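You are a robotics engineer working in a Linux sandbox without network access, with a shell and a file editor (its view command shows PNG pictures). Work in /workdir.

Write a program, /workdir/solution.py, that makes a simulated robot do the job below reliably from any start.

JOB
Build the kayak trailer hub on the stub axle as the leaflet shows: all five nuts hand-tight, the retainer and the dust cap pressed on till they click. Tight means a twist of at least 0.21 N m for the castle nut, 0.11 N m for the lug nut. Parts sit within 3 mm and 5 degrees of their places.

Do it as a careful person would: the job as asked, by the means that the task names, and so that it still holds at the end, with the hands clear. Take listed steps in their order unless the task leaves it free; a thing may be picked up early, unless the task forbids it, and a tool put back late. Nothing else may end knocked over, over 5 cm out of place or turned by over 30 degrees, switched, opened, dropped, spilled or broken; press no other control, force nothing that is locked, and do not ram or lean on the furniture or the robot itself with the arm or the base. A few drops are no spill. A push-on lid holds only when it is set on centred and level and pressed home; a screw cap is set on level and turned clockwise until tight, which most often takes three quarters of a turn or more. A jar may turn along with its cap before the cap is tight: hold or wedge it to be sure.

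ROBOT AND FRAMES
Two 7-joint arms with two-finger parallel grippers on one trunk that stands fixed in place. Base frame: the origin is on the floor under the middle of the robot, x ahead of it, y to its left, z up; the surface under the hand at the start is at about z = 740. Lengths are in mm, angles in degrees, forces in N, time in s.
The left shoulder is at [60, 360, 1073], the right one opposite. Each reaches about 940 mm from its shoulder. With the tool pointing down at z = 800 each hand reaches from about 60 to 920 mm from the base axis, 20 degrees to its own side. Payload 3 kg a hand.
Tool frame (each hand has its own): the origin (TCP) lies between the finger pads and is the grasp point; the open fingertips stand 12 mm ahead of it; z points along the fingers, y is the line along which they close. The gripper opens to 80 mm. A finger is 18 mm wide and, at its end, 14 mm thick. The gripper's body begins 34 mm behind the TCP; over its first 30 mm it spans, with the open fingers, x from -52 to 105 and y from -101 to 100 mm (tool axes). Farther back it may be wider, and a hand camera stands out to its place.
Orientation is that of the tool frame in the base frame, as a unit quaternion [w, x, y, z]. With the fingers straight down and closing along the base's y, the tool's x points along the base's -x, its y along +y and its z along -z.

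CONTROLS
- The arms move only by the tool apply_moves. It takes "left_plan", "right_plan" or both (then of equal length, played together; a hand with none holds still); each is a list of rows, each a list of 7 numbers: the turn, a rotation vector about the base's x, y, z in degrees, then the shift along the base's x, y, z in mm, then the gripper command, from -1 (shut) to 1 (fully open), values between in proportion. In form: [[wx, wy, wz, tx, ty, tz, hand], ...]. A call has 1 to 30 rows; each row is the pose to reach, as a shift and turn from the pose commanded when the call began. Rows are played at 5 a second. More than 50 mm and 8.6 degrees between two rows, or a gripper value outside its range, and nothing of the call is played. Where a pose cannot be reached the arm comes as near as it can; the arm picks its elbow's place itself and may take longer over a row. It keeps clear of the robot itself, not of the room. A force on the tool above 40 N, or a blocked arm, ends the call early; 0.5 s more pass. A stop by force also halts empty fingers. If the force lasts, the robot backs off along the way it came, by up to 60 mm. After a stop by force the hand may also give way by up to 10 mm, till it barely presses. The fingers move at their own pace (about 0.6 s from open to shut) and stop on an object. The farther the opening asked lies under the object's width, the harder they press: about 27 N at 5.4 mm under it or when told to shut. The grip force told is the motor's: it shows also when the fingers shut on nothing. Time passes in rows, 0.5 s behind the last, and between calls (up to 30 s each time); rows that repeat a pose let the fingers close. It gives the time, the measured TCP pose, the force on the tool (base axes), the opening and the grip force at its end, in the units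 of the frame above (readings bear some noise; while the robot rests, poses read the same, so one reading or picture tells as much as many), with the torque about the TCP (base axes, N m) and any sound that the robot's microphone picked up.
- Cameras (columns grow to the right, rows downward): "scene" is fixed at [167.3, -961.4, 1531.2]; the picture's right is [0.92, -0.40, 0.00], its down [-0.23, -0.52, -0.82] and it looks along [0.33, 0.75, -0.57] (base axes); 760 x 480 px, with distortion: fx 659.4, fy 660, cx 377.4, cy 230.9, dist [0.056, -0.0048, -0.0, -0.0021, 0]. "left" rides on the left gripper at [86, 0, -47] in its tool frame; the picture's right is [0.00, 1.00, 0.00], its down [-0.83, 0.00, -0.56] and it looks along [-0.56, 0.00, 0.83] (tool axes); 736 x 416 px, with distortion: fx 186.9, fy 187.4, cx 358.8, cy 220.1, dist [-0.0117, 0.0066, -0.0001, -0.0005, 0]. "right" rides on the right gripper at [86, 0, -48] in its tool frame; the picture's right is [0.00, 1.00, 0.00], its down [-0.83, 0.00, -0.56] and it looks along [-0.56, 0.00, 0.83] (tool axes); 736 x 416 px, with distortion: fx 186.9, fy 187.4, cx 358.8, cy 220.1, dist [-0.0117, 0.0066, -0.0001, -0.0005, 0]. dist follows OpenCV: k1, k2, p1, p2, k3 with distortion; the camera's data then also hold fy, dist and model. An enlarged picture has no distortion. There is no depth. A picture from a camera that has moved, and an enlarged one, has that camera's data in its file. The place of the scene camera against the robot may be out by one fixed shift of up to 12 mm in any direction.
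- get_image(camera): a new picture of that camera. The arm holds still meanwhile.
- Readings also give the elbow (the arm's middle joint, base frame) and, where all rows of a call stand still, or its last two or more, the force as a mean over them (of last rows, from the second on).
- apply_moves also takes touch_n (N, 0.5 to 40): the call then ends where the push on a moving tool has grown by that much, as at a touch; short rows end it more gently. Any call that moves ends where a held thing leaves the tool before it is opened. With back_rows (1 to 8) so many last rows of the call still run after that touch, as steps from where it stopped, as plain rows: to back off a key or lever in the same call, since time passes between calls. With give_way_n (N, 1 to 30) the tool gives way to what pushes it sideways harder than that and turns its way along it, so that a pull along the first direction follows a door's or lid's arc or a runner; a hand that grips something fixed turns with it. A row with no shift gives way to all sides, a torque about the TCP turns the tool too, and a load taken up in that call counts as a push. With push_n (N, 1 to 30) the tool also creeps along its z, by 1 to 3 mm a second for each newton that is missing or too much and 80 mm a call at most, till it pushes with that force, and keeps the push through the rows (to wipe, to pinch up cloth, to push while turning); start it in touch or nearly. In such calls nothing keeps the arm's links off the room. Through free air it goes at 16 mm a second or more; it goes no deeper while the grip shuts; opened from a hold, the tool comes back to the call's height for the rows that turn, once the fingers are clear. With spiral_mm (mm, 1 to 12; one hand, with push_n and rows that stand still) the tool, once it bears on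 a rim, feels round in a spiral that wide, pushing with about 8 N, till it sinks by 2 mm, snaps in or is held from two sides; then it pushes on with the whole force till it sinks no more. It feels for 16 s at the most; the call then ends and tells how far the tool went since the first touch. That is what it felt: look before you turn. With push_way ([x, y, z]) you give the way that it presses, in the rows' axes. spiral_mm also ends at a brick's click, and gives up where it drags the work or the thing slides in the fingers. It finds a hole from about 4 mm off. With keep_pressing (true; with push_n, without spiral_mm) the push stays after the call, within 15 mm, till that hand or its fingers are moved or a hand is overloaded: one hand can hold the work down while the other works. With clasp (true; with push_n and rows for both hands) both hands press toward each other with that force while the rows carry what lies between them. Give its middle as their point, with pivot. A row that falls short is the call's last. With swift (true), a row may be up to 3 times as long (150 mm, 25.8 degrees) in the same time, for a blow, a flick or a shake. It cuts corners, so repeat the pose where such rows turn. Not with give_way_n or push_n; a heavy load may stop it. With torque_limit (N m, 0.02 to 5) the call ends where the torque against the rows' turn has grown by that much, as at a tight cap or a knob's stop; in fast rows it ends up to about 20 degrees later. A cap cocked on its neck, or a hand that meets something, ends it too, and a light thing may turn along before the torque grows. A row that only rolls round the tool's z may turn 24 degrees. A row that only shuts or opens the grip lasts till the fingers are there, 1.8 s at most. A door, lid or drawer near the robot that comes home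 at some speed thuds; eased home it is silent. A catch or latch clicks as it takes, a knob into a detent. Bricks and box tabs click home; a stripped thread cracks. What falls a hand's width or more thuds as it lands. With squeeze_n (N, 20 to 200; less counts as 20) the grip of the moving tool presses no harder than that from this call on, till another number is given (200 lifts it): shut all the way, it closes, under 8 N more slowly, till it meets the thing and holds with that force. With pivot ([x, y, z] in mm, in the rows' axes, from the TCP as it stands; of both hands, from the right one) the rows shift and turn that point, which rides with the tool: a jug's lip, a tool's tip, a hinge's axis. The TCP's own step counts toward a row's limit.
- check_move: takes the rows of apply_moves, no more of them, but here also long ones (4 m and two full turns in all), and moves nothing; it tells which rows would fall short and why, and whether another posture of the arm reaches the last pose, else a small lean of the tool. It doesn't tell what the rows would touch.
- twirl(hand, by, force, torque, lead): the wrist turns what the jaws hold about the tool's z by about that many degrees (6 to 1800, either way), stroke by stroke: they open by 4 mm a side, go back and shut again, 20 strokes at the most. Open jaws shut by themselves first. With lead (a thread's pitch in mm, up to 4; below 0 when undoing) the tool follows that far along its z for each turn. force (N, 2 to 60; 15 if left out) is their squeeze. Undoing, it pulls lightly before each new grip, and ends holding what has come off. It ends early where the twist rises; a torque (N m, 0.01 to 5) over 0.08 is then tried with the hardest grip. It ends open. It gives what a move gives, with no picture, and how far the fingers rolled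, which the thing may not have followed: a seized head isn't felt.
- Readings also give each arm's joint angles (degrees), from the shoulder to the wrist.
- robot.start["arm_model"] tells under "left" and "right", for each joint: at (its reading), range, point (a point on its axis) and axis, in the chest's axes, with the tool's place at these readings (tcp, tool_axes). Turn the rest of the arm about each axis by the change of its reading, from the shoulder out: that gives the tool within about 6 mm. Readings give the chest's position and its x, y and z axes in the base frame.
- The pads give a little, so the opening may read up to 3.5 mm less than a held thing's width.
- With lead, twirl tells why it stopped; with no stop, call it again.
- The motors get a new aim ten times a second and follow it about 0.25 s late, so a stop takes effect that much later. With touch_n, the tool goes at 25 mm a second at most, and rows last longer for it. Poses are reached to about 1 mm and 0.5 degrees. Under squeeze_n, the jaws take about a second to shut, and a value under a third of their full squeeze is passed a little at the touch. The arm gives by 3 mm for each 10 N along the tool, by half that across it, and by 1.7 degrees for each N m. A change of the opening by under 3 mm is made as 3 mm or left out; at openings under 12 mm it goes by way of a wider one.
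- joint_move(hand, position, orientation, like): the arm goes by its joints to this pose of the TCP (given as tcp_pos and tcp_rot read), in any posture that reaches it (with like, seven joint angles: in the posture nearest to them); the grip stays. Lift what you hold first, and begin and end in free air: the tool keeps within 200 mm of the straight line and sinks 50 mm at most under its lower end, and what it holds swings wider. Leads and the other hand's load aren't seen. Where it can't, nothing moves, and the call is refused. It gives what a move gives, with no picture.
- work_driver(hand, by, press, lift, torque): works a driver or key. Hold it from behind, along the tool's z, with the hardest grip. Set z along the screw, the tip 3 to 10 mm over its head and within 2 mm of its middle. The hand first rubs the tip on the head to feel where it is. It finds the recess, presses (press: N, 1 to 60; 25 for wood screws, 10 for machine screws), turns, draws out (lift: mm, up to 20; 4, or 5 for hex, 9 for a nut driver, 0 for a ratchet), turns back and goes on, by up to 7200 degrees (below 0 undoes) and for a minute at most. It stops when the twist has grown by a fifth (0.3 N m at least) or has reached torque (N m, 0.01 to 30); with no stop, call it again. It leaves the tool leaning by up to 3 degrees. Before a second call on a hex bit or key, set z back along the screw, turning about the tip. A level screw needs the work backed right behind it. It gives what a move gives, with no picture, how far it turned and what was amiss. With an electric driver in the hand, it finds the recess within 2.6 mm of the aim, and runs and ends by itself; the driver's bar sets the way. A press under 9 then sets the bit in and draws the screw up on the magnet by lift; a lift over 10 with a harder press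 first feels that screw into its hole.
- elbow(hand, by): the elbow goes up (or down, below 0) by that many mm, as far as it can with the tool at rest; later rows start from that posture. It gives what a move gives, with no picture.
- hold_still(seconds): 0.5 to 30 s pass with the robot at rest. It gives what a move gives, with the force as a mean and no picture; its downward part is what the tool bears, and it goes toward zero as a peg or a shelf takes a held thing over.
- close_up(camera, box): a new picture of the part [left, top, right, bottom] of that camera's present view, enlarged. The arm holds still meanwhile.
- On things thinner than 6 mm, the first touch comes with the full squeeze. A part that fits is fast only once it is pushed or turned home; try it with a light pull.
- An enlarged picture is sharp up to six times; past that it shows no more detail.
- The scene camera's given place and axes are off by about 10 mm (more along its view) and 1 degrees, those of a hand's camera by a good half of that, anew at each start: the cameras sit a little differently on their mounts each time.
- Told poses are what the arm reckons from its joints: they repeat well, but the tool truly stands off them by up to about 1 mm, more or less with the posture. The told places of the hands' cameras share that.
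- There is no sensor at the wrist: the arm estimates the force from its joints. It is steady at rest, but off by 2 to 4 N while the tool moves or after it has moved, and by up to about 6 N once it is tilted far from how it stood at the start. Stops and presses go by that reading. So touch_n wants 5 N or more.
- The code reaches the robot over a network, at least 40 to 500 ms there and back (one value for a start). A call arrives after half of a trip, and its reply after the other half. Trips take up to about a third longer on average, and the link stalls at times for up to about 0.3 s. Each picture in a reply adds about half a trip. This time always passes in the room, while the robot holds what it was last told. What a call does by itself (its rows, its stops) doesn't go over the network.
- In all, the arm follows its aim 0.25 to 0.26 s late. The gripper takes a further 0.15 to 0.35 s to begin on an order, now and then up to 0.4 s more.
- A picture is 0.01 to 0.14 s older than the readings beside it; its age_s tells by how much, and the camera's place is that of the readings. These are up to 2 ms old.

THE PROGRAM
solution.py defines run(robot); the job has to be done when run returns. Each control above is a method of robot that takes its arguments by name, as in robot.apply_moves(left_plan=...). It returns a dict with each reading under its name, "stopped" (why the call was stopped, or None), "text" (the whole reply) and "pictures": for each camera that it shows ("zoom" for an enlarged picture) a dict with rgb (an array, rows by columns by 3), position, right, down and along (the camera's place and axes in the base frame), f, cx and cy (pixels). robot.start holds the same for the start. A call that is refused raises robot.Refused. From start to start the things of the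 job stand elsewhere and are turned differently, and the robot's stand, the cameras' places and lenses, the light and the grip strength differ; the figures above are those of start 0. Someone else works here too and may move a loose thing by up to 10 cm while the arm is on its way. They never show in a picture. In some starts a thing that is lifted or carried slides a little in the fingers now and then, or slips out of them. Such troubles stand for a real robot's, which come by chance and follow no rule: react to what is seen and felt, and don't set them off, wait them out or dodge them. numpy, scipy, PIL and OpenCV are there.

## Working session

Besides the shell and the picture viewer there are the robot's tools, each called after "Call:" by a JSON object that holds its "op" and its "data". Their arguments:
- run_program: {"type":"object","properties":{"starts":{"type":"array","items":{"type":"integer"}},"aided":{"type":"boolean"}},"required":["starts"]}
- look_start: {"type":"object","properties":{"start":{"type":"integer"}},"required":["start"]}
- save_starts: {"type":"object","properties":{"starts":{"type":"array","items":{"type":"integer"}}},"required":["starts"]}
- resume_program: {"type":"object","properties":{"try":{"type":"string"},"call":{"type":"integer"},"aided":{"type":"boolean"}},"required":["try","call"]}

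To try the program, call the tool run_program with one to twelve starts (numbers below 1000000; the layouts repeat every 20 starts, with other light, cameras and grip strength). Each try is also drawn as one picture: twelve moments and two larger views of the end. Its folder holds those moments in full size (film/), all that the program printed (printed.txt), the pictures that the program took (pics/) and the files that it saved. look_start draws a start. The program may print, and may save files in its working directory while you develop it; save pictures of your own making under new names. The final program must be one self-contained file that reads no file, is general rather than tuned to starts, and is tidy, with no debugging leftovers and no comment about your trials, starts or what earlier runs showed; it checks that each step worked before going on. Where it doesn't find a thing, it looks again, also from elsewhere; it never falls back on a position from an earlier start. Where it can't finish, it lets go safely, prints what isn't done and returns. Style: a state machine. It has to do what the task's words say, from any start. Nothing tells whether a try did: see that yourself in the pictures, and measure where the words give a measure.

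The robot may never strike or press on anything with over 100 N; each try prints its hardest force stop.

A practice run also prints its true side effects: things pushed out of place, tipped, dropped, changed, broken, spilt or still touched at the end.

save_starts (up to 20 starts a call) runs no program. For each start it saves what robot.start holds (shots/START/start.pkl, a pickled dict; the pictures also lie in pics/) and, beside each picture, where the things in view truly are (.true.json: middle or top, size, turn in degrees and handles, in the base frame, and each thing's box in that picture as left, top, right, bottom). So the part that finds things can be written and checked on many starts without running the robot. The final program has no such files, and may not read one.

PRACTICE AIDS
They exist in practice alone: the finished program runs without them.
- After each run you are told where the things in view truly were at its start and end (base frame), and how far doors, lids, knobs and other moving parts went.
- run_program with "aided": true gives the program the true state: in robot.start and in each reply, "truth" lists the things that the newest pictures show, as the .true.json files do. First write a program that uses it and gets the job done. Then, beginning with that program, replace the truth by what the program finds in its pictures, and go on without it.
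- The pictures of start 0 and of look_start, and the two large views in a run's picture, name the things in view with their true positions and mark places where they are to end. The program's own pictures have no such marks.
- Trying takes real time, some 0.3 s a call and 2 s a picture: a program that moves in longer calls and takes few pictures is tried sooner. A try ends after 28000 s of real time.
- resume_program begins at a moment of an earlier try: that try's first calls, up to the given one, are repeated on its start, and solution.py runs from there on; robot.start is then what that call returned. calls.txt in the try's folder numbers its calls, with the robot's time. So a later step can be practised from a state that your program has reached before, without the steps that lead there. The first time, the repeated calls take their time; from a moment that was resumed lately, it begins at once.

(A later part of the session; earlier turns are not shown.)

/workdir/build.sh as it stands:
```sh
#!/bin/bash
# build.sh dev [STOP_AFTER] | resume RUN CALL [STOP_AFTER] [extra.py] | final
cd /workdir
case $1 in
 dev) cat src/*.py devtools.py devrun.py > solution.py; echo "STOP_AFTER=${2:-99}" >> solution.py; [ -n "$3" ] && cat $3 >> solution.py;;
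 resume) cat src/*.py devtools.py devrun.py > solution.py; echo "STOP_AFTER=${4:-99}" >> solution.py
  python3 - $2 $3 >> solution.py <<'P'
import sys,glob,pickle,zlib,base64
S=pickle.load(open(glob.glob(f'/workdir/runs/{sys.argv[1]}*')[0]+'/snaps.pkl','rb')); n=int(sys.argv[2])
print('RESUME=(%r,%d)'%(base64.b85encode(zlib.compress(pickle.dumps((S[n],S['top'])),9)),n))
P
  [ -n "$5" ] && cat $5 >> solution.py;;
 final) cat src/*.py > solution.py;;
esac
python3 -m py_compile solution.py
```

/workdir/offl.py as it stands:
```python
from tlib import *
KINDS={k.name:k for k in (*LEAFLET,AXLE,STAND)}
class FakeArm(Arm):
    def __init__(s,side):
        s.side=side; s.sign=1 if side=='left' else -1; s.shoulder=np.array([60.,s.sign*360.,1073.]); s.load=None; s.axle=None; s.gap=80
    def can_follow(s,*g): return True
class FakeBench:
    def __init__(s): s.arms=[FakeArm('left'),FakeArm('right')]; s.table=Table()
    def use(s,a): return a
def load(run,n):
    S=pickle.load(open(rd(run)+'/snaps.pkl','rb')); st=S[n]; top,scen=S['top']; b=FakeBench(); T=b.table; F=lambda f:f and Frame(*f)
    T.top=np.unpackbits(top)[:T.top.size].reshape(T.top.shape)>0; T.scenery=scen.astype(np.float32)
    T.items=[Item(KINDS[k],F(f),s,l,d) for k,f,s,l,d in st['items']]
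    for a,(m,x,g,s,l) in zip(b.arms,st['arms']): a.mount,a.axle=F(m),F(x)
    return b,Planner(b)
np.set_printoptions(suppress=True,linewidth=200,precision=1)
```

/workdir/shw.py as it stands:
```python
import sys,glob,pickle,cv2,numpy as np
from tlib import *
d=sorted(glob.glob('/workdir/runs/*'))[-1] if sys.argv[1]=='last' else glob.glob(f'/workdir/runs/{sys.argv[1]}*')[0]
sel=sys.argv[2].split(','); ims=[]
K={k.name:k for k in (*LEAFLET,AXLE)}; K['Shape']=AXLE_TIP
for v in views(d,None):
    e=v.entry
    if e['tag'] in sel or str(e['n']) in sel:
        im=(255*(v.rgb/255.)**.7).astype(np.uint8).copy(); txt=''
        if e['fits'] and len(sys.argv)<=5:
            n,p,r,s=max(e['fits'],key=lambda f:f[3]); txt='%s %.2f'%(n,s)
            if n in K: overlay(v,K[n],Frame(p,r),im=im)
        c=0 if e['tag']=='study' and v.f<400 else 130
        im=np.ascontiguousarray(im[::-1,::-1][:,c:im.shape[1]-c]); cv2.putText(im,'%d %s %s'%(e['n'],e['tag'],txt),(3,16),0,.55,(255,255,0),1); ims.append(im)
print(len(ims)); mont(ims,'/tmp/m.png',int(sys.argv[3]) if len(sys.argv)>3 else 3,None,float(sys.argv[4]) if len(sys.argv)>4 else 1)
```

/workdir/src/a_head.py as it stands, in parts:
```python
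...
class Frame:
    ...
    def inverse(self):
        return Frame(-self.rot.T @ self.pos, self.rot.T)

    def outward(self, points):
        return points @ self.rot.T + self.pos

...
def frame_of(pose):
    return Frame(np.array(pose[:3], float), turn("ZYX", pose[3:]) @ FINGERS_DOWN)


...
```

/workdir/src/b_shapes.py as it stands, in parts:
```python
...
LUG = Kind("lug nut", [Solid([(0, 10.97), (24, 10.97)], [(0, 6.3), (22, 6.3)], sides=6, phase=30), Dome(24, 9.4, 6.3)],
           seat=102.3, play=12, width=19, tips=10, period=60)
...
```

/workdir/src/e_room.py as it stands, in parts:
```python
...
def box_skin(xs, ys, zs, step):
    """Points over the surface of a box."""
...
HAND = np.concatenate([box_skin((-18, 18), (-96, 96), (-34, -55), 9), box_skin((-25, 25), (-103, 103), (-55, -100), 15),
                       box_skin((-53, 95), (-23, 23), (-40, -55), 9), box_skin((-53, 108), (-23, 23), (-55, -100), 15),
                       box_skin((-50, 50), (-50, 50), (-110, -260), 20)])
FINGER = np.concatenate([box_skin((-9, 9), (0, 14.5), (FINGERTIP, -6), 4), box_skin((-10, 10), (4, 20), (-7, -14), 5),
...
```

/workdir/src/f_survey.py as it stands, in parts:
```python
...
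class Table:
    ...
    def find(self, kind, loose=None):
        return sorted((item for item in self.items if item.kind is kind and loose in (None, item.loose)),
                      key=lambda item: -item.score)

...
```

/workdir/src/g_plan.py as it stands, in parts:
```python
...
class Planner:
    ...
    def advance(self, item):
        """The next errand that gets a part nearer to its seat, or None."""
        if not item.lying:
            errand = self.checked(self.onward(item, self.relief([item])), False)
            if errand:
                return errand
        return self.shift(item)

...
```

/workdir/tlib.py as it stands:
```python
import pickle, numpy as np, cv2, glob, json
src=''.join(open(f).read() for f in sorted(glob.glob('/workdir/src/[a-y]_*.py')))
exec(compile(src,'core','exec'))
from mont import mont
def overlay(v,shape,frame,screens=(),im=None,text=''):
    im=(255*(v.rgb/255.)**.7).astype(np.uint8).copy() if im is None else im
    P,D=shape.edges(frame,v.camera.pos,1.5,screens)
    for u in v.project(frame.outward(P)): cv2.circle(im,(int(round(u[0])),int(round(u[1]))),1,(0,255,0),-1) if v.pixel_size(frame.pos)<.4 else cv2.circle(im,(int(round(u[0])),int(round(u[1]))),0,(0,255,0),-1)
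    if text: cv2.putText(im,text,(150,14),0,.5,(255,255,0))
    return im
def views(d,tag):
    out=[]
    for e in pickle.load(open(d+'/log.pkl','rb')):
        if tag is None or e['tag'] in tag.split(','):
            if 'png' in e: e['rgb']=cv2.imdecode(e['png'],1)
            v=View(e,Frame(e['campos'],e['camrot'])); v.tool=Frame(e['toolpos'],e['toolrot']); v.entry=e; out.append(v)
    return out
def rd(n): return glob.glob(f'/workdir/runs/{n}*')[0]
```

```bash
cd /workdir && cat runs/029_start0/trace.txt | cut -c1-170
```

```text
   over t 750.9 p [640.1, 289.7, 800.3] yaw -149.9 F [0.5, -0.9, 0.7] T [-0.13, 0.3, 0.2] gap 29.6  
   play t 753.8 p [639.9, 289.7, 756.6] yaw -149.9 F [1.3, -0.9, 0.6] T [-0.08, 0.03, 0.39] gap 29.6  stopped in row 12 (left hand): the force on the tool changed by as m
   touch 55 t 753.8 p [639.9, 289.7, 756.6] yaw -149.9 F [1.3, -0.9, 0.6] T [-0.08, 0.03, 0.39] gap 29.6  stopped in row 12 (left hand): the force on the tool changed by 
   over t 759.8 p [639.9, 291.0, 800.5] yaw -150.2 F [1.6, -1.8, -0.9] T [0.07, -0.13, 0.23] gap 29.6  
   play t 762.4 p [639.5, 290.5, 764.6] yaw -150.2 F [1.8, -0.9, -0.4] T [0.1, 0.0, 0.36] gap 29.6  stopped in row 10 (left hand): the force on the tool changed by as muc
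   touch 62 t 762.4 p [639.5, 290.5, 764.6] yaw -150.2 F [1.8, -0.9, -0.4] T [0.1, 0.0, 0.36] gap 29.6  stopped in row 10 (left hand): the force on the tool changed by as
   over t 768.0 p [640.0, 290.5, 800.3] yaw -150.0 F [1.2, -1.5, -0.3] T [-0.03, 0.01, 0.51] gap 29.6  
   play t 770.1 p [640.2, 290.2, 774.0] yaw -150.4 F [2.1, -1.5, -0.9] T [0.13, -0.06, 0.42] gap 29.6  stopped in row 8 (left hand): the force on the tool changed by as m
   touch 70 t 770.1 p [640.2, 290.2, 774.0] yaw -150.4 F [2.1, -1.5, -0.9] T [0.13, -0.06, 0.42] gap 29.6  stopped in row 8 (left hand): the force on the tool changed by 
```

```bash
cd /workdir && python3 - <<'E'
import re
p='src/e_room.py'; s=open(p).read()
s=s.replace("""                       box_skin((-53, 95), (-23, 23), (-40, -55), 9), box_skin((-53, 108), (-23, 23), (-55, -100), 15),
""","""                       box_skin((0, 93), (-23, 23), (-42, -55), 9), box_skin((-53, 0), (-23, 23), (-48, -55), 9),
                       box_skin((-53, 106), (-23, 23), (-56, -100), 15),
""")
open(p,'w').write(s)
E
cat > t_.py <<'E'
from offl import *
import time
b,p=load('025',589); T=b.table
for it in T.find(LUG):
    t=time.time(); e=p.advance(it); print(it.middle,e.arm.side,e.grasp,e.cost,e.put,time.time()-t)
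    held=frame_of(e.grasp).inverse()@it.frame; f=frame_of(e.put)@held; print('    ',f.pos,f.tilt,frame_of(e.put).outward(HAND)[:,2].min())
E
python3 t_.py
```

```text
[ 565.3 -249.5  750.1] right [ 565.3 -249.5  754.6   75.6    0.     0. ] 0.2634092084138949 [ 530.  -210.   754.7   17.7    0.     0. ] 0.2555387020111084
     [ 515.6 -214.6  750.2] 90.00092559020509 788.7
[ 644.7 -244.5  750.3] right [ 653.6 -248.7  757.   -25.3   50.     0. ] 2.4306714258901967 [ 644.5 -300.6  767.5    5.8  -33.     0. ] 0.2504703998565674
     [ 648.2 -300.2  741.9] 6.992609557972321 752.0632104053985
[649.5 407.7 749.9] left [ 641.6  401.9  757.  -143.9   50.     0. ] 1.4289747540720756 [644.1 360.  767.5   0.  -33.    0. ] 0.24601078033447266
     [648.2 360.  741.9] 7.000232882567632 752.1072641448353
[545.  161.1 749.9] left [545.  161.1 754.4 -27.6   0.    0. ] 0.021896856224070997 [530.  210.  754.7 -17.7   0.    0. ] 0.22319436073303223
     [515.6 214.6 750.2] 89.99706646201386 788.7
```

```bash
cd /workdir && ./build.sh resume 025 589
```

```text
(no output)
```

Call:
{"op": "resume_program", "data": {"try": "025_start0", "call": 589, "aided": true}}

```text
start 0: the program ran to its end; ended at 2651 s after 1384 calls; force stops 0; side effects: none; picture: runs/030_start0/film.png
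truly, at the start (base frame, mm): grease seal middle [546.0, 26.0, 744.0], turned 7.0 degrees; taper bearing middle [715.0, 290.0, 748.0], turned 172.0 degrees; taper bearing middle [516.0, -139.0, 747.0], turned -81.0 degrees; alloy wheel hub middle [727.0, 133.0, 786.0], turned -176.0 degrees; spindle washer middle [788.0, -14.0, 760.0], turned -75.0 degrees; castle nut middle [607.0, -116.0, 749.0], turned 156.0 degrees; blue nut retainer middle [568.0, -327.0, 746.0], turned -53.0 degrees; lug nut middle [545.0, 162.0, 749.0], turned -27.0 degrees; lug nut middle [650.0, 409.0, 749.0], turned -144.0 degrees; lug nut middle [566.0, -250.0, 749.0], turned 76.0 degrees; lug nut middle [645.0, -245.0, 749.0], turned -25.0 degrees; dust cap middle [461.0, 14.0, 756.0], turned 127.0 degrees
truly, at the end (base frame, mm): alloy wheel hub middle [650.0, 0.0, 817.0], turned -179.0 degrees; spindle washer middle [649.0, 0.0, 852.0], turned -56.0 degrees; castle nut middle [650.0, 0.0, 863.0], turned -24.0 degrees; blue nut retainer middle [650.0, 0.0, 868.0], turned -51.0 degrees; lug nut middle [686.0, 36.0, 857.0], turned 76.0 degrees; lug nut middle [614.0, 35.0, 857.0], turned 107.0 degrees; lug nut middle [498.0, -148.0, 755.0], turned 132.0 degrees; lug nut middle [615.0, -37.0, 857.0], turned -164.0 degrees; dust cap middle [461.0, 14.0, 756.0], turned 127.0 degrees
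Setback: the lug nut is no longer where it was
Setback: the left arm did not get there: it fell short
Setback: the left arm did not get there: it fell short
Setback: the left arm did not get there: it fell short
Setback: the left arm did not get there: it fell short
Setback: the left arm did not get there: it fell short
Setback: the left arm did not get there: it fell short
Setback: the left arm did not get there: it fell short
Setback: the left arm did not get there: it fell short
Setback: the left arm did not get there: it fell short
Not done: lug nut, dust cap.
step 10 calls 1973 real 2256 cpu 78
```

```bash
cd /workdir && cat runs/030_start0/trace.txt | grep -v TRUE | cut -c1-150 | head -150
```

```text
CHOOSE lug nut right [ 565. -249.  755.   76.    0.    0.] cost 0.3 put [ 530. -210.  755.   18.    0.    0.] cpu 0.2 [36. 33. -5. 92.  4. 54. 27.]
FETCH call 595 t 733.7 lug nut
   fit 0 pick lug nut [ 561.85 -265.18  750.05] tilt 90.0 yaw 73.2 score 0.73
   fit 1 in_hand lug nut [ 562.   -265.05  771.36] tilt 90.2 yaw -144.3 score 0.79
   held [14.81 -0.1   4.81] [-57.3   0.1] gap 20.9
SET_DOWN call 607 t 749.5 lug nut
   fit 2 in_hand lug nut [ 515.92 -214.4   774.75] tilt 90.4 yaw -138.3 score 0.83
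   held [14.86 -0.11  4.78] [-57.3   0.2] gap 20.9
   let go t 758.1 p [529.9, -209.6, 755.4] yaw 17.5 F [0.8, 0.0, -0.9] T [-0.07, 0.27, -0.06] gap 31.9  
CHOOSE lug nut right [ 540. -207.  757.   18.   50.    0.] cost 0.8 put [ 554. -182.  768.   20.  -33.    0.] cpu 0.2 [ 29.  22. -10. 138.  11.  21.  
FETCH call 618 t 760.5 lug nut
   fit 3 pick lug nut [ 538.94 -206.8   749.54] tilt 90.0 yaw 146.5 score 0.68
   cannot follow right [array([ 515., -214.,  757.,  198.,   50.,    0.])]
CHOOSE lug nut left [ 515. -214.  757. -162.   50.    0.] cost 3.0 put [ 496. -145.  768.  -49.  -33.    0.] cpu 0.3 [ -3.  -4. -10. 122.  -1.  62. -1
FETCH call 629 t 772.8 lug nut
   fit 4 pick lug nut [ 538.99 -206.77  749.57] tilt 90.0 yaw 33.9 score 0.72
   fit 5 in_hand lug nut [ 538.91 -206.82  772.78] tilt 91.4 yaw 25.2 score 0.72
   held [11.23  0.22 23.33] [-37.8  -0.4] gap 21.3
SET_DOWN call 642 t 791.0 lug nut
   fit 6 in_hand lug nut [ 498.15 -147.53  766.55] tilt 8.7 yaw -49.2 score 0.76
   held [11.11  0.24 23.47] [-37.8  -0.3] gap 21.3
   play t 800.9 p [496.1, -145.9, 772.7] yaw -48.8 F [0.0, -2.2, -0.2] T [0.04, -0.11, 0.27] gap 21.3  stopped in row 3 (left hand): the force on the 
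   let go t 802.3 p [496.2, -145.9, 772.7] yaw -48.8 F [0.0, -2.3, -0.1] T [0.03, -0.12, 0.28] gap 31.9  
CHOOSE lug nut right [ 500. -150.  762.   41.    0.    0.] cost 0.1 put None cpu 0.1 [ 14.  -5. -26. 122.  -2.  62. -12.]
FETCH call 656 t 812.3 lug nut
   fit 7 pick lug nut [ 499.68 -147.68  740.  ] tilt 0.0 yaw -51.7 score 0.24
   SETBACK the lug nut is no longer where it was
RECOVER call 660 t 818.5 lug nut
CHOOSE lug nut right [ 654. -249.  757.  -25.   50.    0.] cost 2.4 put [ 645. -241.  767.   11.  -33.    0.] cpu 0.2 [ 30.   2.  -5. 139.   0.  39. -
FETCH call 666 t 823.8 lug nut
   fit 8 pick lug nut [ 652.9  -248.62  750.25] tilt 90.0 yaw 153.7 score 0.69
CHOOSE lug nut right [ 630. -238.  757.  155.   50.    0.] cost 1.5 put [ 645. -241.  767.   11.  -33.    0.] cpu 0.2 [  9.  61. -10.  64.  29. 103.  
FETCH call 672 t 830.6 lug nut
   fit 9 pick lug nut [ 631.29 -238.23  750.25] tilt 90.0 yaw -47.5 score 0.70
CHOOSE lug nut right [ 654. -249.  757.  -25.   50.    0.] cost 2.4 put [ 645. -241.  767.   11.  -33.    0.] cpu 0.3 [ 14.  -5. -27. 122.  -3.  62. -
FETCH call 683 t 849.7 lug nut
   fit 10 pick lug nut [ 653.1  -248.52  750.24] tilt 90.0 yaw 157.8 score 0.71
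CHOOSE lug nut right [ 630. -238.  757.  155.   50.    0.] cost 1.5 put [ 645. -241.  767.   11.  -33.    0.] cpu 0.2 [ 11.  61. -13.  65.  31. 103.  
FETCH call 688 t 854.2 lug nut
   fit 11 pick lug nut [ 631.25 -238.45  750.25] tilt 90.0 yaw -41.4 score 0.70
CHOOSE lug nut right [ 654. -249.  757.  -25.   50.    0.] cost 2.4 put [ 645. -241.  767.   11.  -33.    0.] cpu 0.3 [ 19.  -5. -32. 122.  -3.  62. -
FETCH call 699 t 873.3 lug nut
   fit 12 pick lug nut [ 653.16 -248.6   750.25] tilt 90.0 yaw 158.7 score 0.71
CHOOSE lug nut right [ 631. -238.  757.  155.   50.    0.] cost 1.5 put [ 645. -241.  767.   11.  -33.    0.] cpu 0.2 [ 14.  61. -18.  64.  34. 104.  
FETCH call 704 t 878.0 lug nut
   fit 13 pick lug nut [ 631.28 -238.34  750.26] tilt 90.0 yaw -28.6 score 0.68
CHOOSE lug nut right [ 654. -249.  757.  -25.   50.    0.] cost 2.4 put [ 645. -241.  767.   11.  -33.    0.] cpu 0.3 [ 33.  -6. -45. 122.  -5.  62. -
FETCH call 715 t 897.2 lug nut
   fit 14 pick lug nut [ 653.08 -248.68  750.24] tilt 90.0 yaw 165.4 score 0.73
CHOOSE lug nut right [ 630. -238.  757.  155.   50.    0.] cost 1.5 put [ 645. -241.  767.   11.  -33.    0.] cpu 0.2 [ 16.  63. -22.  63.  37. 106.  
FETCH call 720 t 901.8 lug nut
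   fit 15 pick lug nut [ 631.24 -238.39  750.26] tilt 90.0 yaw -23.9 score 0.67
   untwist right [-11.5  -4.4  -1.9 122.3   0.1  61.9 -13.6]
CHOOSE lug nut right [ 654. -249.  757.  -25.   50.    0.] cost 2.4 put [ 645. -241.  767.   11.  -33.    0.] cpu 0.3 [-12.  -4.  -2. 122.   0.  62. -
FETCH call 733 t 924.3 lug nut
   fit 16 pick lug nut [ 653.24 -248.74  750.26] tilt 90.0 yaw 169.7 score 0.70
CHOOSE lug nut right [ 631. -238.  757.  155.   50.    0.] cost 1.5 put [ 645. -241.  767.   11.  -33.    0.] cpu 0.2 [-2. 60.  8. 66. 16. 99. 26.]
FETCH call 738 t 928.8 lug nut
   fit 17 pick lug nut [ 631.27 -238.32  750.26] tilt 90.0 yaw -26.9 score 0.67
CHOOSE lug nut right [ 654. -249.  757.  -25.   50.    0.] cost 2.4 put [ 645. -241.  767.   11.  -33.    0.] cpu 0.3 [ -9.  -4.  -4. 123.  -0.  62. -
FETCH call 749 t 947.9 lug nut
   fit 18 pick lug nut [ 631.19 -238.44  750.24] tilt 90.0 yaw -32.0 score 0.71
   fit 19 in_hand lug nut [ 631.02 -238.36  771.36] tilt 89.9 yaw -40.7 score 0.73
   held [10.78 -0.08 23.95] [-36.8  -0.1] gap 20.9
SET_DOWN call 760 t 960.9 lug nut
   fit 20 in_hand lug nut [ 648.69 -240.1   766.43] tilt 7.0 yaw 11.5 score 0.70
   held [10.74 -0.08 23.98] [-36.8  -0.1] gap 20.9
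   let go t 970.3 p [645.1, -240.8, 768.0] yaw 11.6 F [-1.6, -1.1, 0.7] T [0.18, 0.43, 0.17] gap 31.9  
CHOOSE lug nut right [ 650. -240.  762.   41.    0.    0.] cost 0.1 put None cpu 0.0 [ 16.  34.  -7. 136. -10. -22.  10.]
FETCH call 770 t 972.5 lug nut
   fit 21 pick lug nut [ 649.47 -239.83  740.01] tilt 0.0 yaw 11.7 score 0.46
   fit 22 in_hand lug nut [ 648.64 -239.88  763.48] tilt 0.9 yaw 11.4 score 0.64
   held [ 0.58 -0.08 20.72] [ 1.1 -0. ] gap 18.6
MOUNT call 782 t 986.6 lug nut
   fit 23 sight_hub hub [650.53  -0.56 770.54] tilt 0.0 yaw 2.1 score 0.63
   fit 24 in_hand lug nut [614.93 -37.43 898.32] tilt 0.6 yaw 17.1 score 0.74
   held [ 0.91 -0.1  20.57] [0.4 0.1] gap 18.6
   trim [-0.36  0.04 -0.42 -0.01 -0.27 -0.24] [  1.  34.  32. 106. -24.  47.  -2.]
   play t 1000.3 p [615.8, -36.5, 885.3] yaw 47.2 F [0.5, 1.5, -0.2] T [-0.18, 0.23, 0.02] gap 18.6  stopped in row 3 (right hand): the force on the t
   play t 1003.4 p [615.7, -36.3, 885.4] yaw 47.2 F [0.8, 0.7, 0.3] T [-0.11, 0.28, 0.1] gap 18.6  stopped in row 4 (right hand): the force on the too
   play t 1006.6 p [616.4, -37.5, 884.2] yaw 47.2 F [0.2, 0.5, -0.7] T [-0.17, 0.27, 0.14] gap 18.6  stopped in row 4 (right hand): the force on the t
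   play t 1010.2 p [615.7, -37.7, 872.2] yaw 47.0 F [-2.4, -1.9, -0.7] T [-0.21, 0.09, 0.03] gap 18.6  stopped in row 6 (right hand): the force on the
   let go t 1011.9 p [615.7, -37.8, 872.2] yaw 47.0 F [0.1, 2.3, -2.1] T [-0.26, 0.11, 0.01] gap 28.9  
SECURE call 807 t 1014.4 lug nut
   fit 25 sight_hub hub [650.65  -0.55 770.51] tilt 0.1 yaw 2.0 score 0.72
   fit 26 inspect lug nut [615.58 -38.17 851.58] tilt 0.0 yaw 17.0 score 0.65
   inspect lug nut high 9.53 off [ 0.17 -0.8 ]
   trim [ 0.1  -0.23 -0.28 -0.01 -0.21 -0.09] [  2.  35.  30. 106. -24.  46.  -2.]
   play t 1215.6 p [615.3, -37.3, 865.7] yaw 52.6 F [1.1, 1.4, 0.9] T [-0.15, 0.31, 0.06] gap 18.6  stopped in row 4 (right hand): the torque grew by 
   play t 1216.7 p [615.8, -37.0, 866.1] yaw 39.6 F [1.0, -2.9, 0.2] T [0.12, 0.37, 0.2] gap 19.4  stopped in row 4 (right hand): the torque grew by t
   fit 27 sight_hub hub [650.56  -0.32 770.46] tilt 0.0 yaw 1.3 score 0.73
   fit 28 inspect lug nut [615.06 -37.61 842.7 ] tilt 0.1 yaw 16.3 score 0.70
   inspect lug nut high 0.65 off [ 0.07 -0.63]
CHOOSE lug nut left [ 642.  402.  757. -144.   50.    0.] cost 1.4 put [644. 360. 768.   0. -33.   0.] cpu 0.3 [ -7.  -4.  -6. 123.  -1.  62. -13.]
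FETCH call 910 t 1230.1 lug nut
   fit 29 pick lug nut [642.67 403.39 749.94] tilt 90.0 yaw 49.0 score 0.65
CHOOSE lug nut left [663. 418. 757.  36.  50.   0.] cost 2.5 put [644. 360. 768.   0. -33.   0.] cpu 0.3 [ -3.  -5. -10. 122.  -1.  62. -13.]
FETCH call 922 t 1249.4 lug nut
   fit 30 pick lug nut [661.93 417.59 749.97] tilt 90.0 yaw -146.0 score 0.65
CHOOSE lug nut left [ 642.  403.  757. -144.   50.    0.] cost 1.4 put [644. 360. 768.   0. -33.   0.] cpu 0.3 [-10.  63.  -4.  60.  22. 105.  19.]
FETCH call 927 t 1254.1 lug nut
   fit 31 pick lug nut [662.1  417.74 750.  ] tilt 90.0 yaw 179.3 score 0.65
   fit 32 in_hand lug nut [661.84 417.96 772.39] tilt 91.0 yaw 51.8 score 0.77
   held [11.75  0.19 22.98] [-37.8  -0.2] gap 21.3
SET_DOWN call 939 t 1272.3 lug nut
   fit 33 in_hand lug nut [646.18 360.37 766.43] tilt 8.0 yaw 0.0 score 0.74
   held [11.66  0.19 23.04] [-37.8  -0.3] gap 21.3
   let go t 1284.3 p [644.5, 360.1, 767.9] yaw -0.1 F [1.2, -2.0, 0.3] T [0.17, 0.11, 0.18] gap 31.9  
CHOOSE lug nut left [649. 360. 762.  30.   0.   0.] cost 0.1 put None cpu 0.0 [-11.  34.  15. 137.  21. -24. -22.]
FETCH call 950 t 1286.6 lug nut
   fit 34 pick lug nut [648.   360.87 740.01] tilt 0.0 yaw 1.8 score 0.56
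   fit 35 in_hand lug nut [646.87 360.98 763.58] tilt 0.8 yaw 1.2 score 0.56
   held [ 0.87  0.02 20.72] [0.7 0.1] gap 18.6
MOUNT call 962 t 1300.7 lug nut
   fit 36 sight_hub hub [650.42  -0.9  770.48] tilt 0.1 yaw 1.2 score 0.66
   fit 37 in_hand lug nut [613.08  35.17 898.56] tilt 1.5 yaw -73.5 score 0.82
   held [ 1.08  0.07 20.53] [0.9 0.3] gap 18.6
   trim [ 0.6   0.01 -0.48 -0.36 -0.17  0.19] [ 49.  31. -20. 106.  14.  45. -22.]
   play t 1315.6 p [614.3, 34.3, 884.7] yaw -44.0 F [-0.2, -0.7, -1.0] T [0.0, -0.21, -0.18] gap 18.6  stopped in row 3 (left hand): the force on the 
   play t 1319.2 p [614.4, 35.1, 872.8] yaw -43.6 F [-3.7, -0.7, 2.4] T [0.08, -0.06, 0.0] gap 18.6  stopped in row 6 (left hand): the force on the to
   let go t 1321.0 p [614.3, 35.2, 872.7] yaw -43.6 F [0.0, -1.5, 1.2] T [0.06, -0.08, 0.0] gap 28.9  
SECURE call 981 t 1323.4 lug nut
   fit 38 sight_hub hub [650.33  -0.96 770.78] tilt 0.1 yaw 0.6 score 0.69
   fit 39 inspect lug nut [613.65  35.44 851.93] tilt 0.3 yaw -13.6 score 0.74
   inspect lug nut high 9.58 off [-0.08 -0.01]
   trim [-0.13  0.35 -0.13  0.04 -0.15 -0.06] [ 47.  32. -18. 106.  14.  44. -22.]
   play t 1473.2 p [613.5, 35.4, 868.4] yaw -40.6 F [0.0, -0.9, 1.5] T [-0.07, -0.16, 0.05] gap 18.6  stopped in row 4 (left hand): the torque grew by
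   play t 1527.1 p [614.0, 34.9, 865.4] yaw -48.2 F [-0.4, -0.6, -0.3] T [0.03, 0.02, 0.2] gap 19.4  stopped in row 5 (left hand): the torque grew by 
   play t 1533.7 p [614.1, 35.5, 864.7] yaw -44.9 F [0.7, -0.9, 0.3] T [0.0, -0.05, 0.03] gap 18.6  stopped in row 5 (left hand): the torque grew by t
   play t 1534.7 p [614.2, 35.5, 864.7] yaw -48.0 F [0.2, -2.5, 0.2] T [0.15, -0.19, 0.21] gap 19.4  stopped in row 2 (left hand): the torque grew by 
   fit 40 sight_hub hub [650.43  -1.03 770.5 ] tilt 0.1 yaw 0.4 score 0.71
   fit 41 inspect lug nut [613.79  35.42 842.73] tilt 0.2 yaw -13.8 score 0.72
   inspect lug nut high 0.38 off [-0.05 -0.15]
CHOOSE lug nut left [545. 161. 754. -28.   0.   0.] cost 0.0 put [530. 210. 755. -18.   0.   0.] cpu 0.2 [ 44.  26. -15. 105.   8.  50. -20.]
FETCH call 1086 t 1540.9 lug nut
   fit 42 pick lug nut [531.84 168.89 749.96] tilt 90.0 yaw -99.6 score 0.81
   fit 43 in_hand lug nut [531.28 168.57 771.66] tilt 90.2 yaw -143.3 score 0.85
   held [15.07  0.14  4.87] [-57.3  -0.1] gap 20.9
SET_DOWN call 1098 t 1555.6 lug nut
   fit 44 in_hand lug nut [514.58 214.26 775.11] tilt 90.0 yaw -100.2 score 0.79
   held [15.06  0.14  4.88] [-57.3  -0.1] gap 20.9
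   let go t 1562.9 p [530.4, 209.9, 755.4] yaw -17.5 F [0.0, -0.5, 0.7] T [-0.1, -0.01, -0.02] gap 31.9  
CHOOSE lug nut left [539. 207. 757. -18.  50.   0.] cost 0.8 put [584. 212. 768. -16. -33.   0.] cpu 0.3 [ 39.  24. -18. 137.  20.  22. -14.]
FETCH call 1109 t 1565.3 lug nut
   fit 45 pick lug nut [516.4  214.39 749.52] tilt 90.0 yaw 161.0 score 0.71
   fit 46 in_hand lug nut [516.39 215.03 772.27] tilt 91.5 yaw 170.5 score 0.71
   held [10.95  0.29 23.4 ] [-37.7  -0.6] gap 21.3
SET_DOWN call 1121 t 1580.3 lug nut
   fit 47 in_hand lug nut [587.66 211.34 766.83] tilt 8.4 yaw -15.6 score 0.79
   held [11.01  0.31 23.33] [-37.7  -0.6] gap 21.3
```

```bash
cd /workdir && cat runs/030_start0/trace.txt | grep -v TRUE | cut -c1-150 | tail -n +151 | head -70; python3 shw.py 030 3,4,7,8,9,21,29,30,34,24,26,28 4 0.62
```

```text
   let go t 1589.6 p [584.0, 211.1, 768.3] yaw -15.7 F [0.4, -2.3, 0.3] T [0.03, 0.04, 0.2] gap 31.9  
CHOOSE lug nut left [590. 210. 762. -46.   0.   0.] cost 0.1 put None cpu 0.0 [ -7.  34.  28. 143.  28. -30. -32.]
FETCH call 1131 t 1591.8 lug nut
   fit 48 pick lug nut [587.77 211.1  740.02] tilt 0.0 yaw -10.3 score 0.70
   fit 49 in_hand lug nut [586.72 212.18 763.11] tilt 1.1 yaw -10.3 score 0.74
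   held [ 1.65  0.17 20.5 ] [ 1.1 -0.1] gap 18.6
MOUNT call 1143 t 1605.8 lug nut
   fit 50 sight_hub hub [649.97  -0.52 770.42] tilt 0.1 yaw 0.3 score 0.73
   fit 51 in_hand lug nut [685.67  36.27 898.21] tilt 1.2 yaw -104.7 score 0.86
   held [ 1.59  0.16 20.59] [ 1.  -0.1] gap 18.6
   trim [-0.31  0.29  0.56 -0.12  0.    0.  ] [  22.   39.    7.   89.   -6.   52. -104.]
   play t 1621.2 p [684.0, 34.9, 885.6] yaw -134.7 F [0.9, -1.1, -0.4] T [0.11, 0.05, -0.2] gap 18.6  stopped in row 3 (left hand): the force on the t
   play t 1624.9 p [685.9, 35.5, 872.5] yaw -134.7 F [1.2, -1.6, 1.0] T [0.06, -0.09, -0.01] gap 18.6  stopped in row 6 (left hand): the force on the 
   let go t 1626.3 p [685.9, 35.5, 872.5] yaw -134.7 F [0.8, -1.5, 1.2] T [0.04, -0.08, -0.01] gap 28.9  
SECURE call 1162 t 1628.7 lug nut
   fit 52 sight_hub hub [650.23  -0.47 770.89] tilt 0.1 yaw 0.5 score 0.75
   fit 53 inspect lug nut [686.54  36.18 851.82] tilt 0.3 yaw 15.3 score 0.76
   inspect lug nut high 9.47 off [0.94 0.03]
   trim [ 0.4  -0.36 -0.42  0.02  0.    0.  ] [  21.   41.    8.   89.   -7.   51. -104.]
   play t 1827.6 p [685.4, 35.6, 866.3] yaw -135.4 F [-1.0, -0.1, 0.7] T [-0.09, -0.1, 0.01] gap 18.6  stopped in row 5 (left hand): the torque grew b
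   play t 1828.4 p [685.9, 36.0, 866.3] yaw -136.0 F [0.2, -0.8, 0.1] T [-0.13, -0.14, -0.01] gap 18.6  stopped in row 2 (left hand): the torque grew 
   fit 54 sight_hub hub [650.16  -0.5  770.9 ] tilt 0.1 yaw 0.7 score 0.77
   fit 55 inspect lug nut [686.28  36.18 842.83] tilt 0.3 yaw 15.6 score 0.74
   inspect lug nut high 0.47 off [ 0.77 -0.06]
SEARCH call 1259 t 1834.6 lug nut
   SETBACK the left arm did not get there: it fell short
RECOVER call 1340 t 1931.0 lug nut
SEARCH call 1342 t 1933.1 lug nut
   SETBACK the left arm did not get there: it fell short
RECOVER call 1419 t 2022.0 lug nut
SEARCH call 1421 t 2024.2 lug nut
   SETBACK the left arm did not get there: it fell short
RECOVER call 1498 t 2111.9 lug nut
SEARCH call 1500 t 2114.0 lug nut
   SETBACK the left arm did not get there: it fell short
RECOVER call 1577 t 2202.3 lug nut
SEARCH call 1579 t 2204.4 lug nut
   SETBACK the left arm did not get there: it fell short
RECOVER call 1656 t 2290.9 lug nut
SEARCH call 1658 t 2293.0 lug nut
   SETBACK the left arm did not get there: it fell short
RECOVER call 1734 t 2379.3 lug nut
SEARCH call 1736 t 2381.4 lug nut
   SETBACK the left arm did not get there: it fell short
RECOVER call 1813 t 2467.8 lug nut
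SEARCH call 1815 t 2470.0 lug nut
   SETBACK the left arm did not get there: it fell short
RECOVER call 1891 t 2556.0 lug nut
SEARCH call 1893 t 2558.1 lug nut
   SETBACK the left arm did not get there: it fell short
RECOVER call 1969 t 2644.2 lug nut
FINISH call 1969 t 2644.2 lug nut
12
```

View /tmp/m.png

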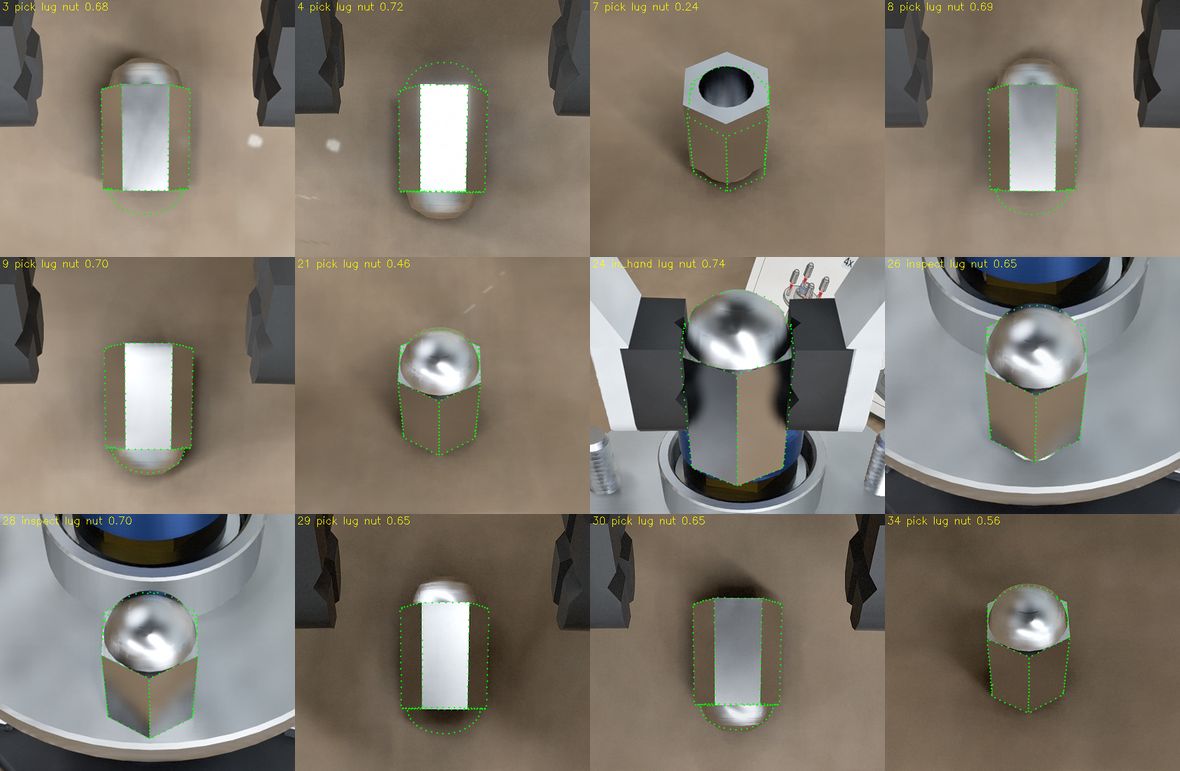

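```bash
cd /workdir && ls runs | tr '\n' ' '; ls runs/023_start5; python3 - <<'E'
import pickle,glob
L=pickle.load(open('runs/023_start5/log.pkl','rb')); print(len(L),set(e['tag'] for e in L),L[-1].keys())
t=pickle.load(open('runs/023_start5/truth.pkl','rb')); print(type(t), str(t)[:700])
E
```

```text
002_start0 003_start0 004_start0 005_start0 006_start0 007_start0 008_start0 009_start0 010_start0 011_start0 012_start0 013_start0 014_start0 015_start0 016_start0 017_start0 018_start0 019_start0 020_start0 021_start0 022_start1 022_start18 022_start2 022_start3 022_start4 022_start8 023_start12 023_start15 023_start19 023_start5 023_start8 023_start9 024_start0 025_start0 026_start0 027_start0 028_start0 029_start0 030_start0 calls.txt
film
film.png
log.pkl
pics
printed.txt
solution.py
truth.pkl
94 {'', 'survey', 'blob'} dict_keys(['tag', 'side', 'rgb', 'f', 'cx', 'cy', 'campos', 'camrot', 'toolpos', 'toolrot', 'gap', 't', 'blob'])
<class 'list'> [{'name': 'grease seal', 'centre': [448.0, 0.0, 744.0], 'size': [49.0, 49.0, 8.0], 'yaw': 110.0, 'tilt': 0, 'foot_top_z': [740.0, 748.0]}, {'name': 'taper bearing', 'centre': [573.0, 313.0, 748.0], 'size': [46.0, 46.0, 15.0], 'yaw': -142.0, 'tilt': 0, 'foot_top_z': [740.0, 755.0]}, {'name': 'taper bearing', 'centre': [601.0, -142.0, 747.0], 'size': [46.0, 46.0, 15.0], 'yaw': -114.0, 'tilt': 180, 'foot_top_z': [740.0, 755.0]}, {'name': 'alloy wheel hub', 'centre': [650.0, 172.0, 786.0], 'size': [129.0, 129.0, 93.0], 'yaw': -135.0, 'tilt': 0, 'foot_top_z': [740.0, 833.0]}, {'name': 'spindle washer', 'centre': [715.0, -156.0, 760.0], 'size': [40.0, 40.0, 4.0], 'yaw': -95.0, 'tilt': 0, 'foot_top
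```

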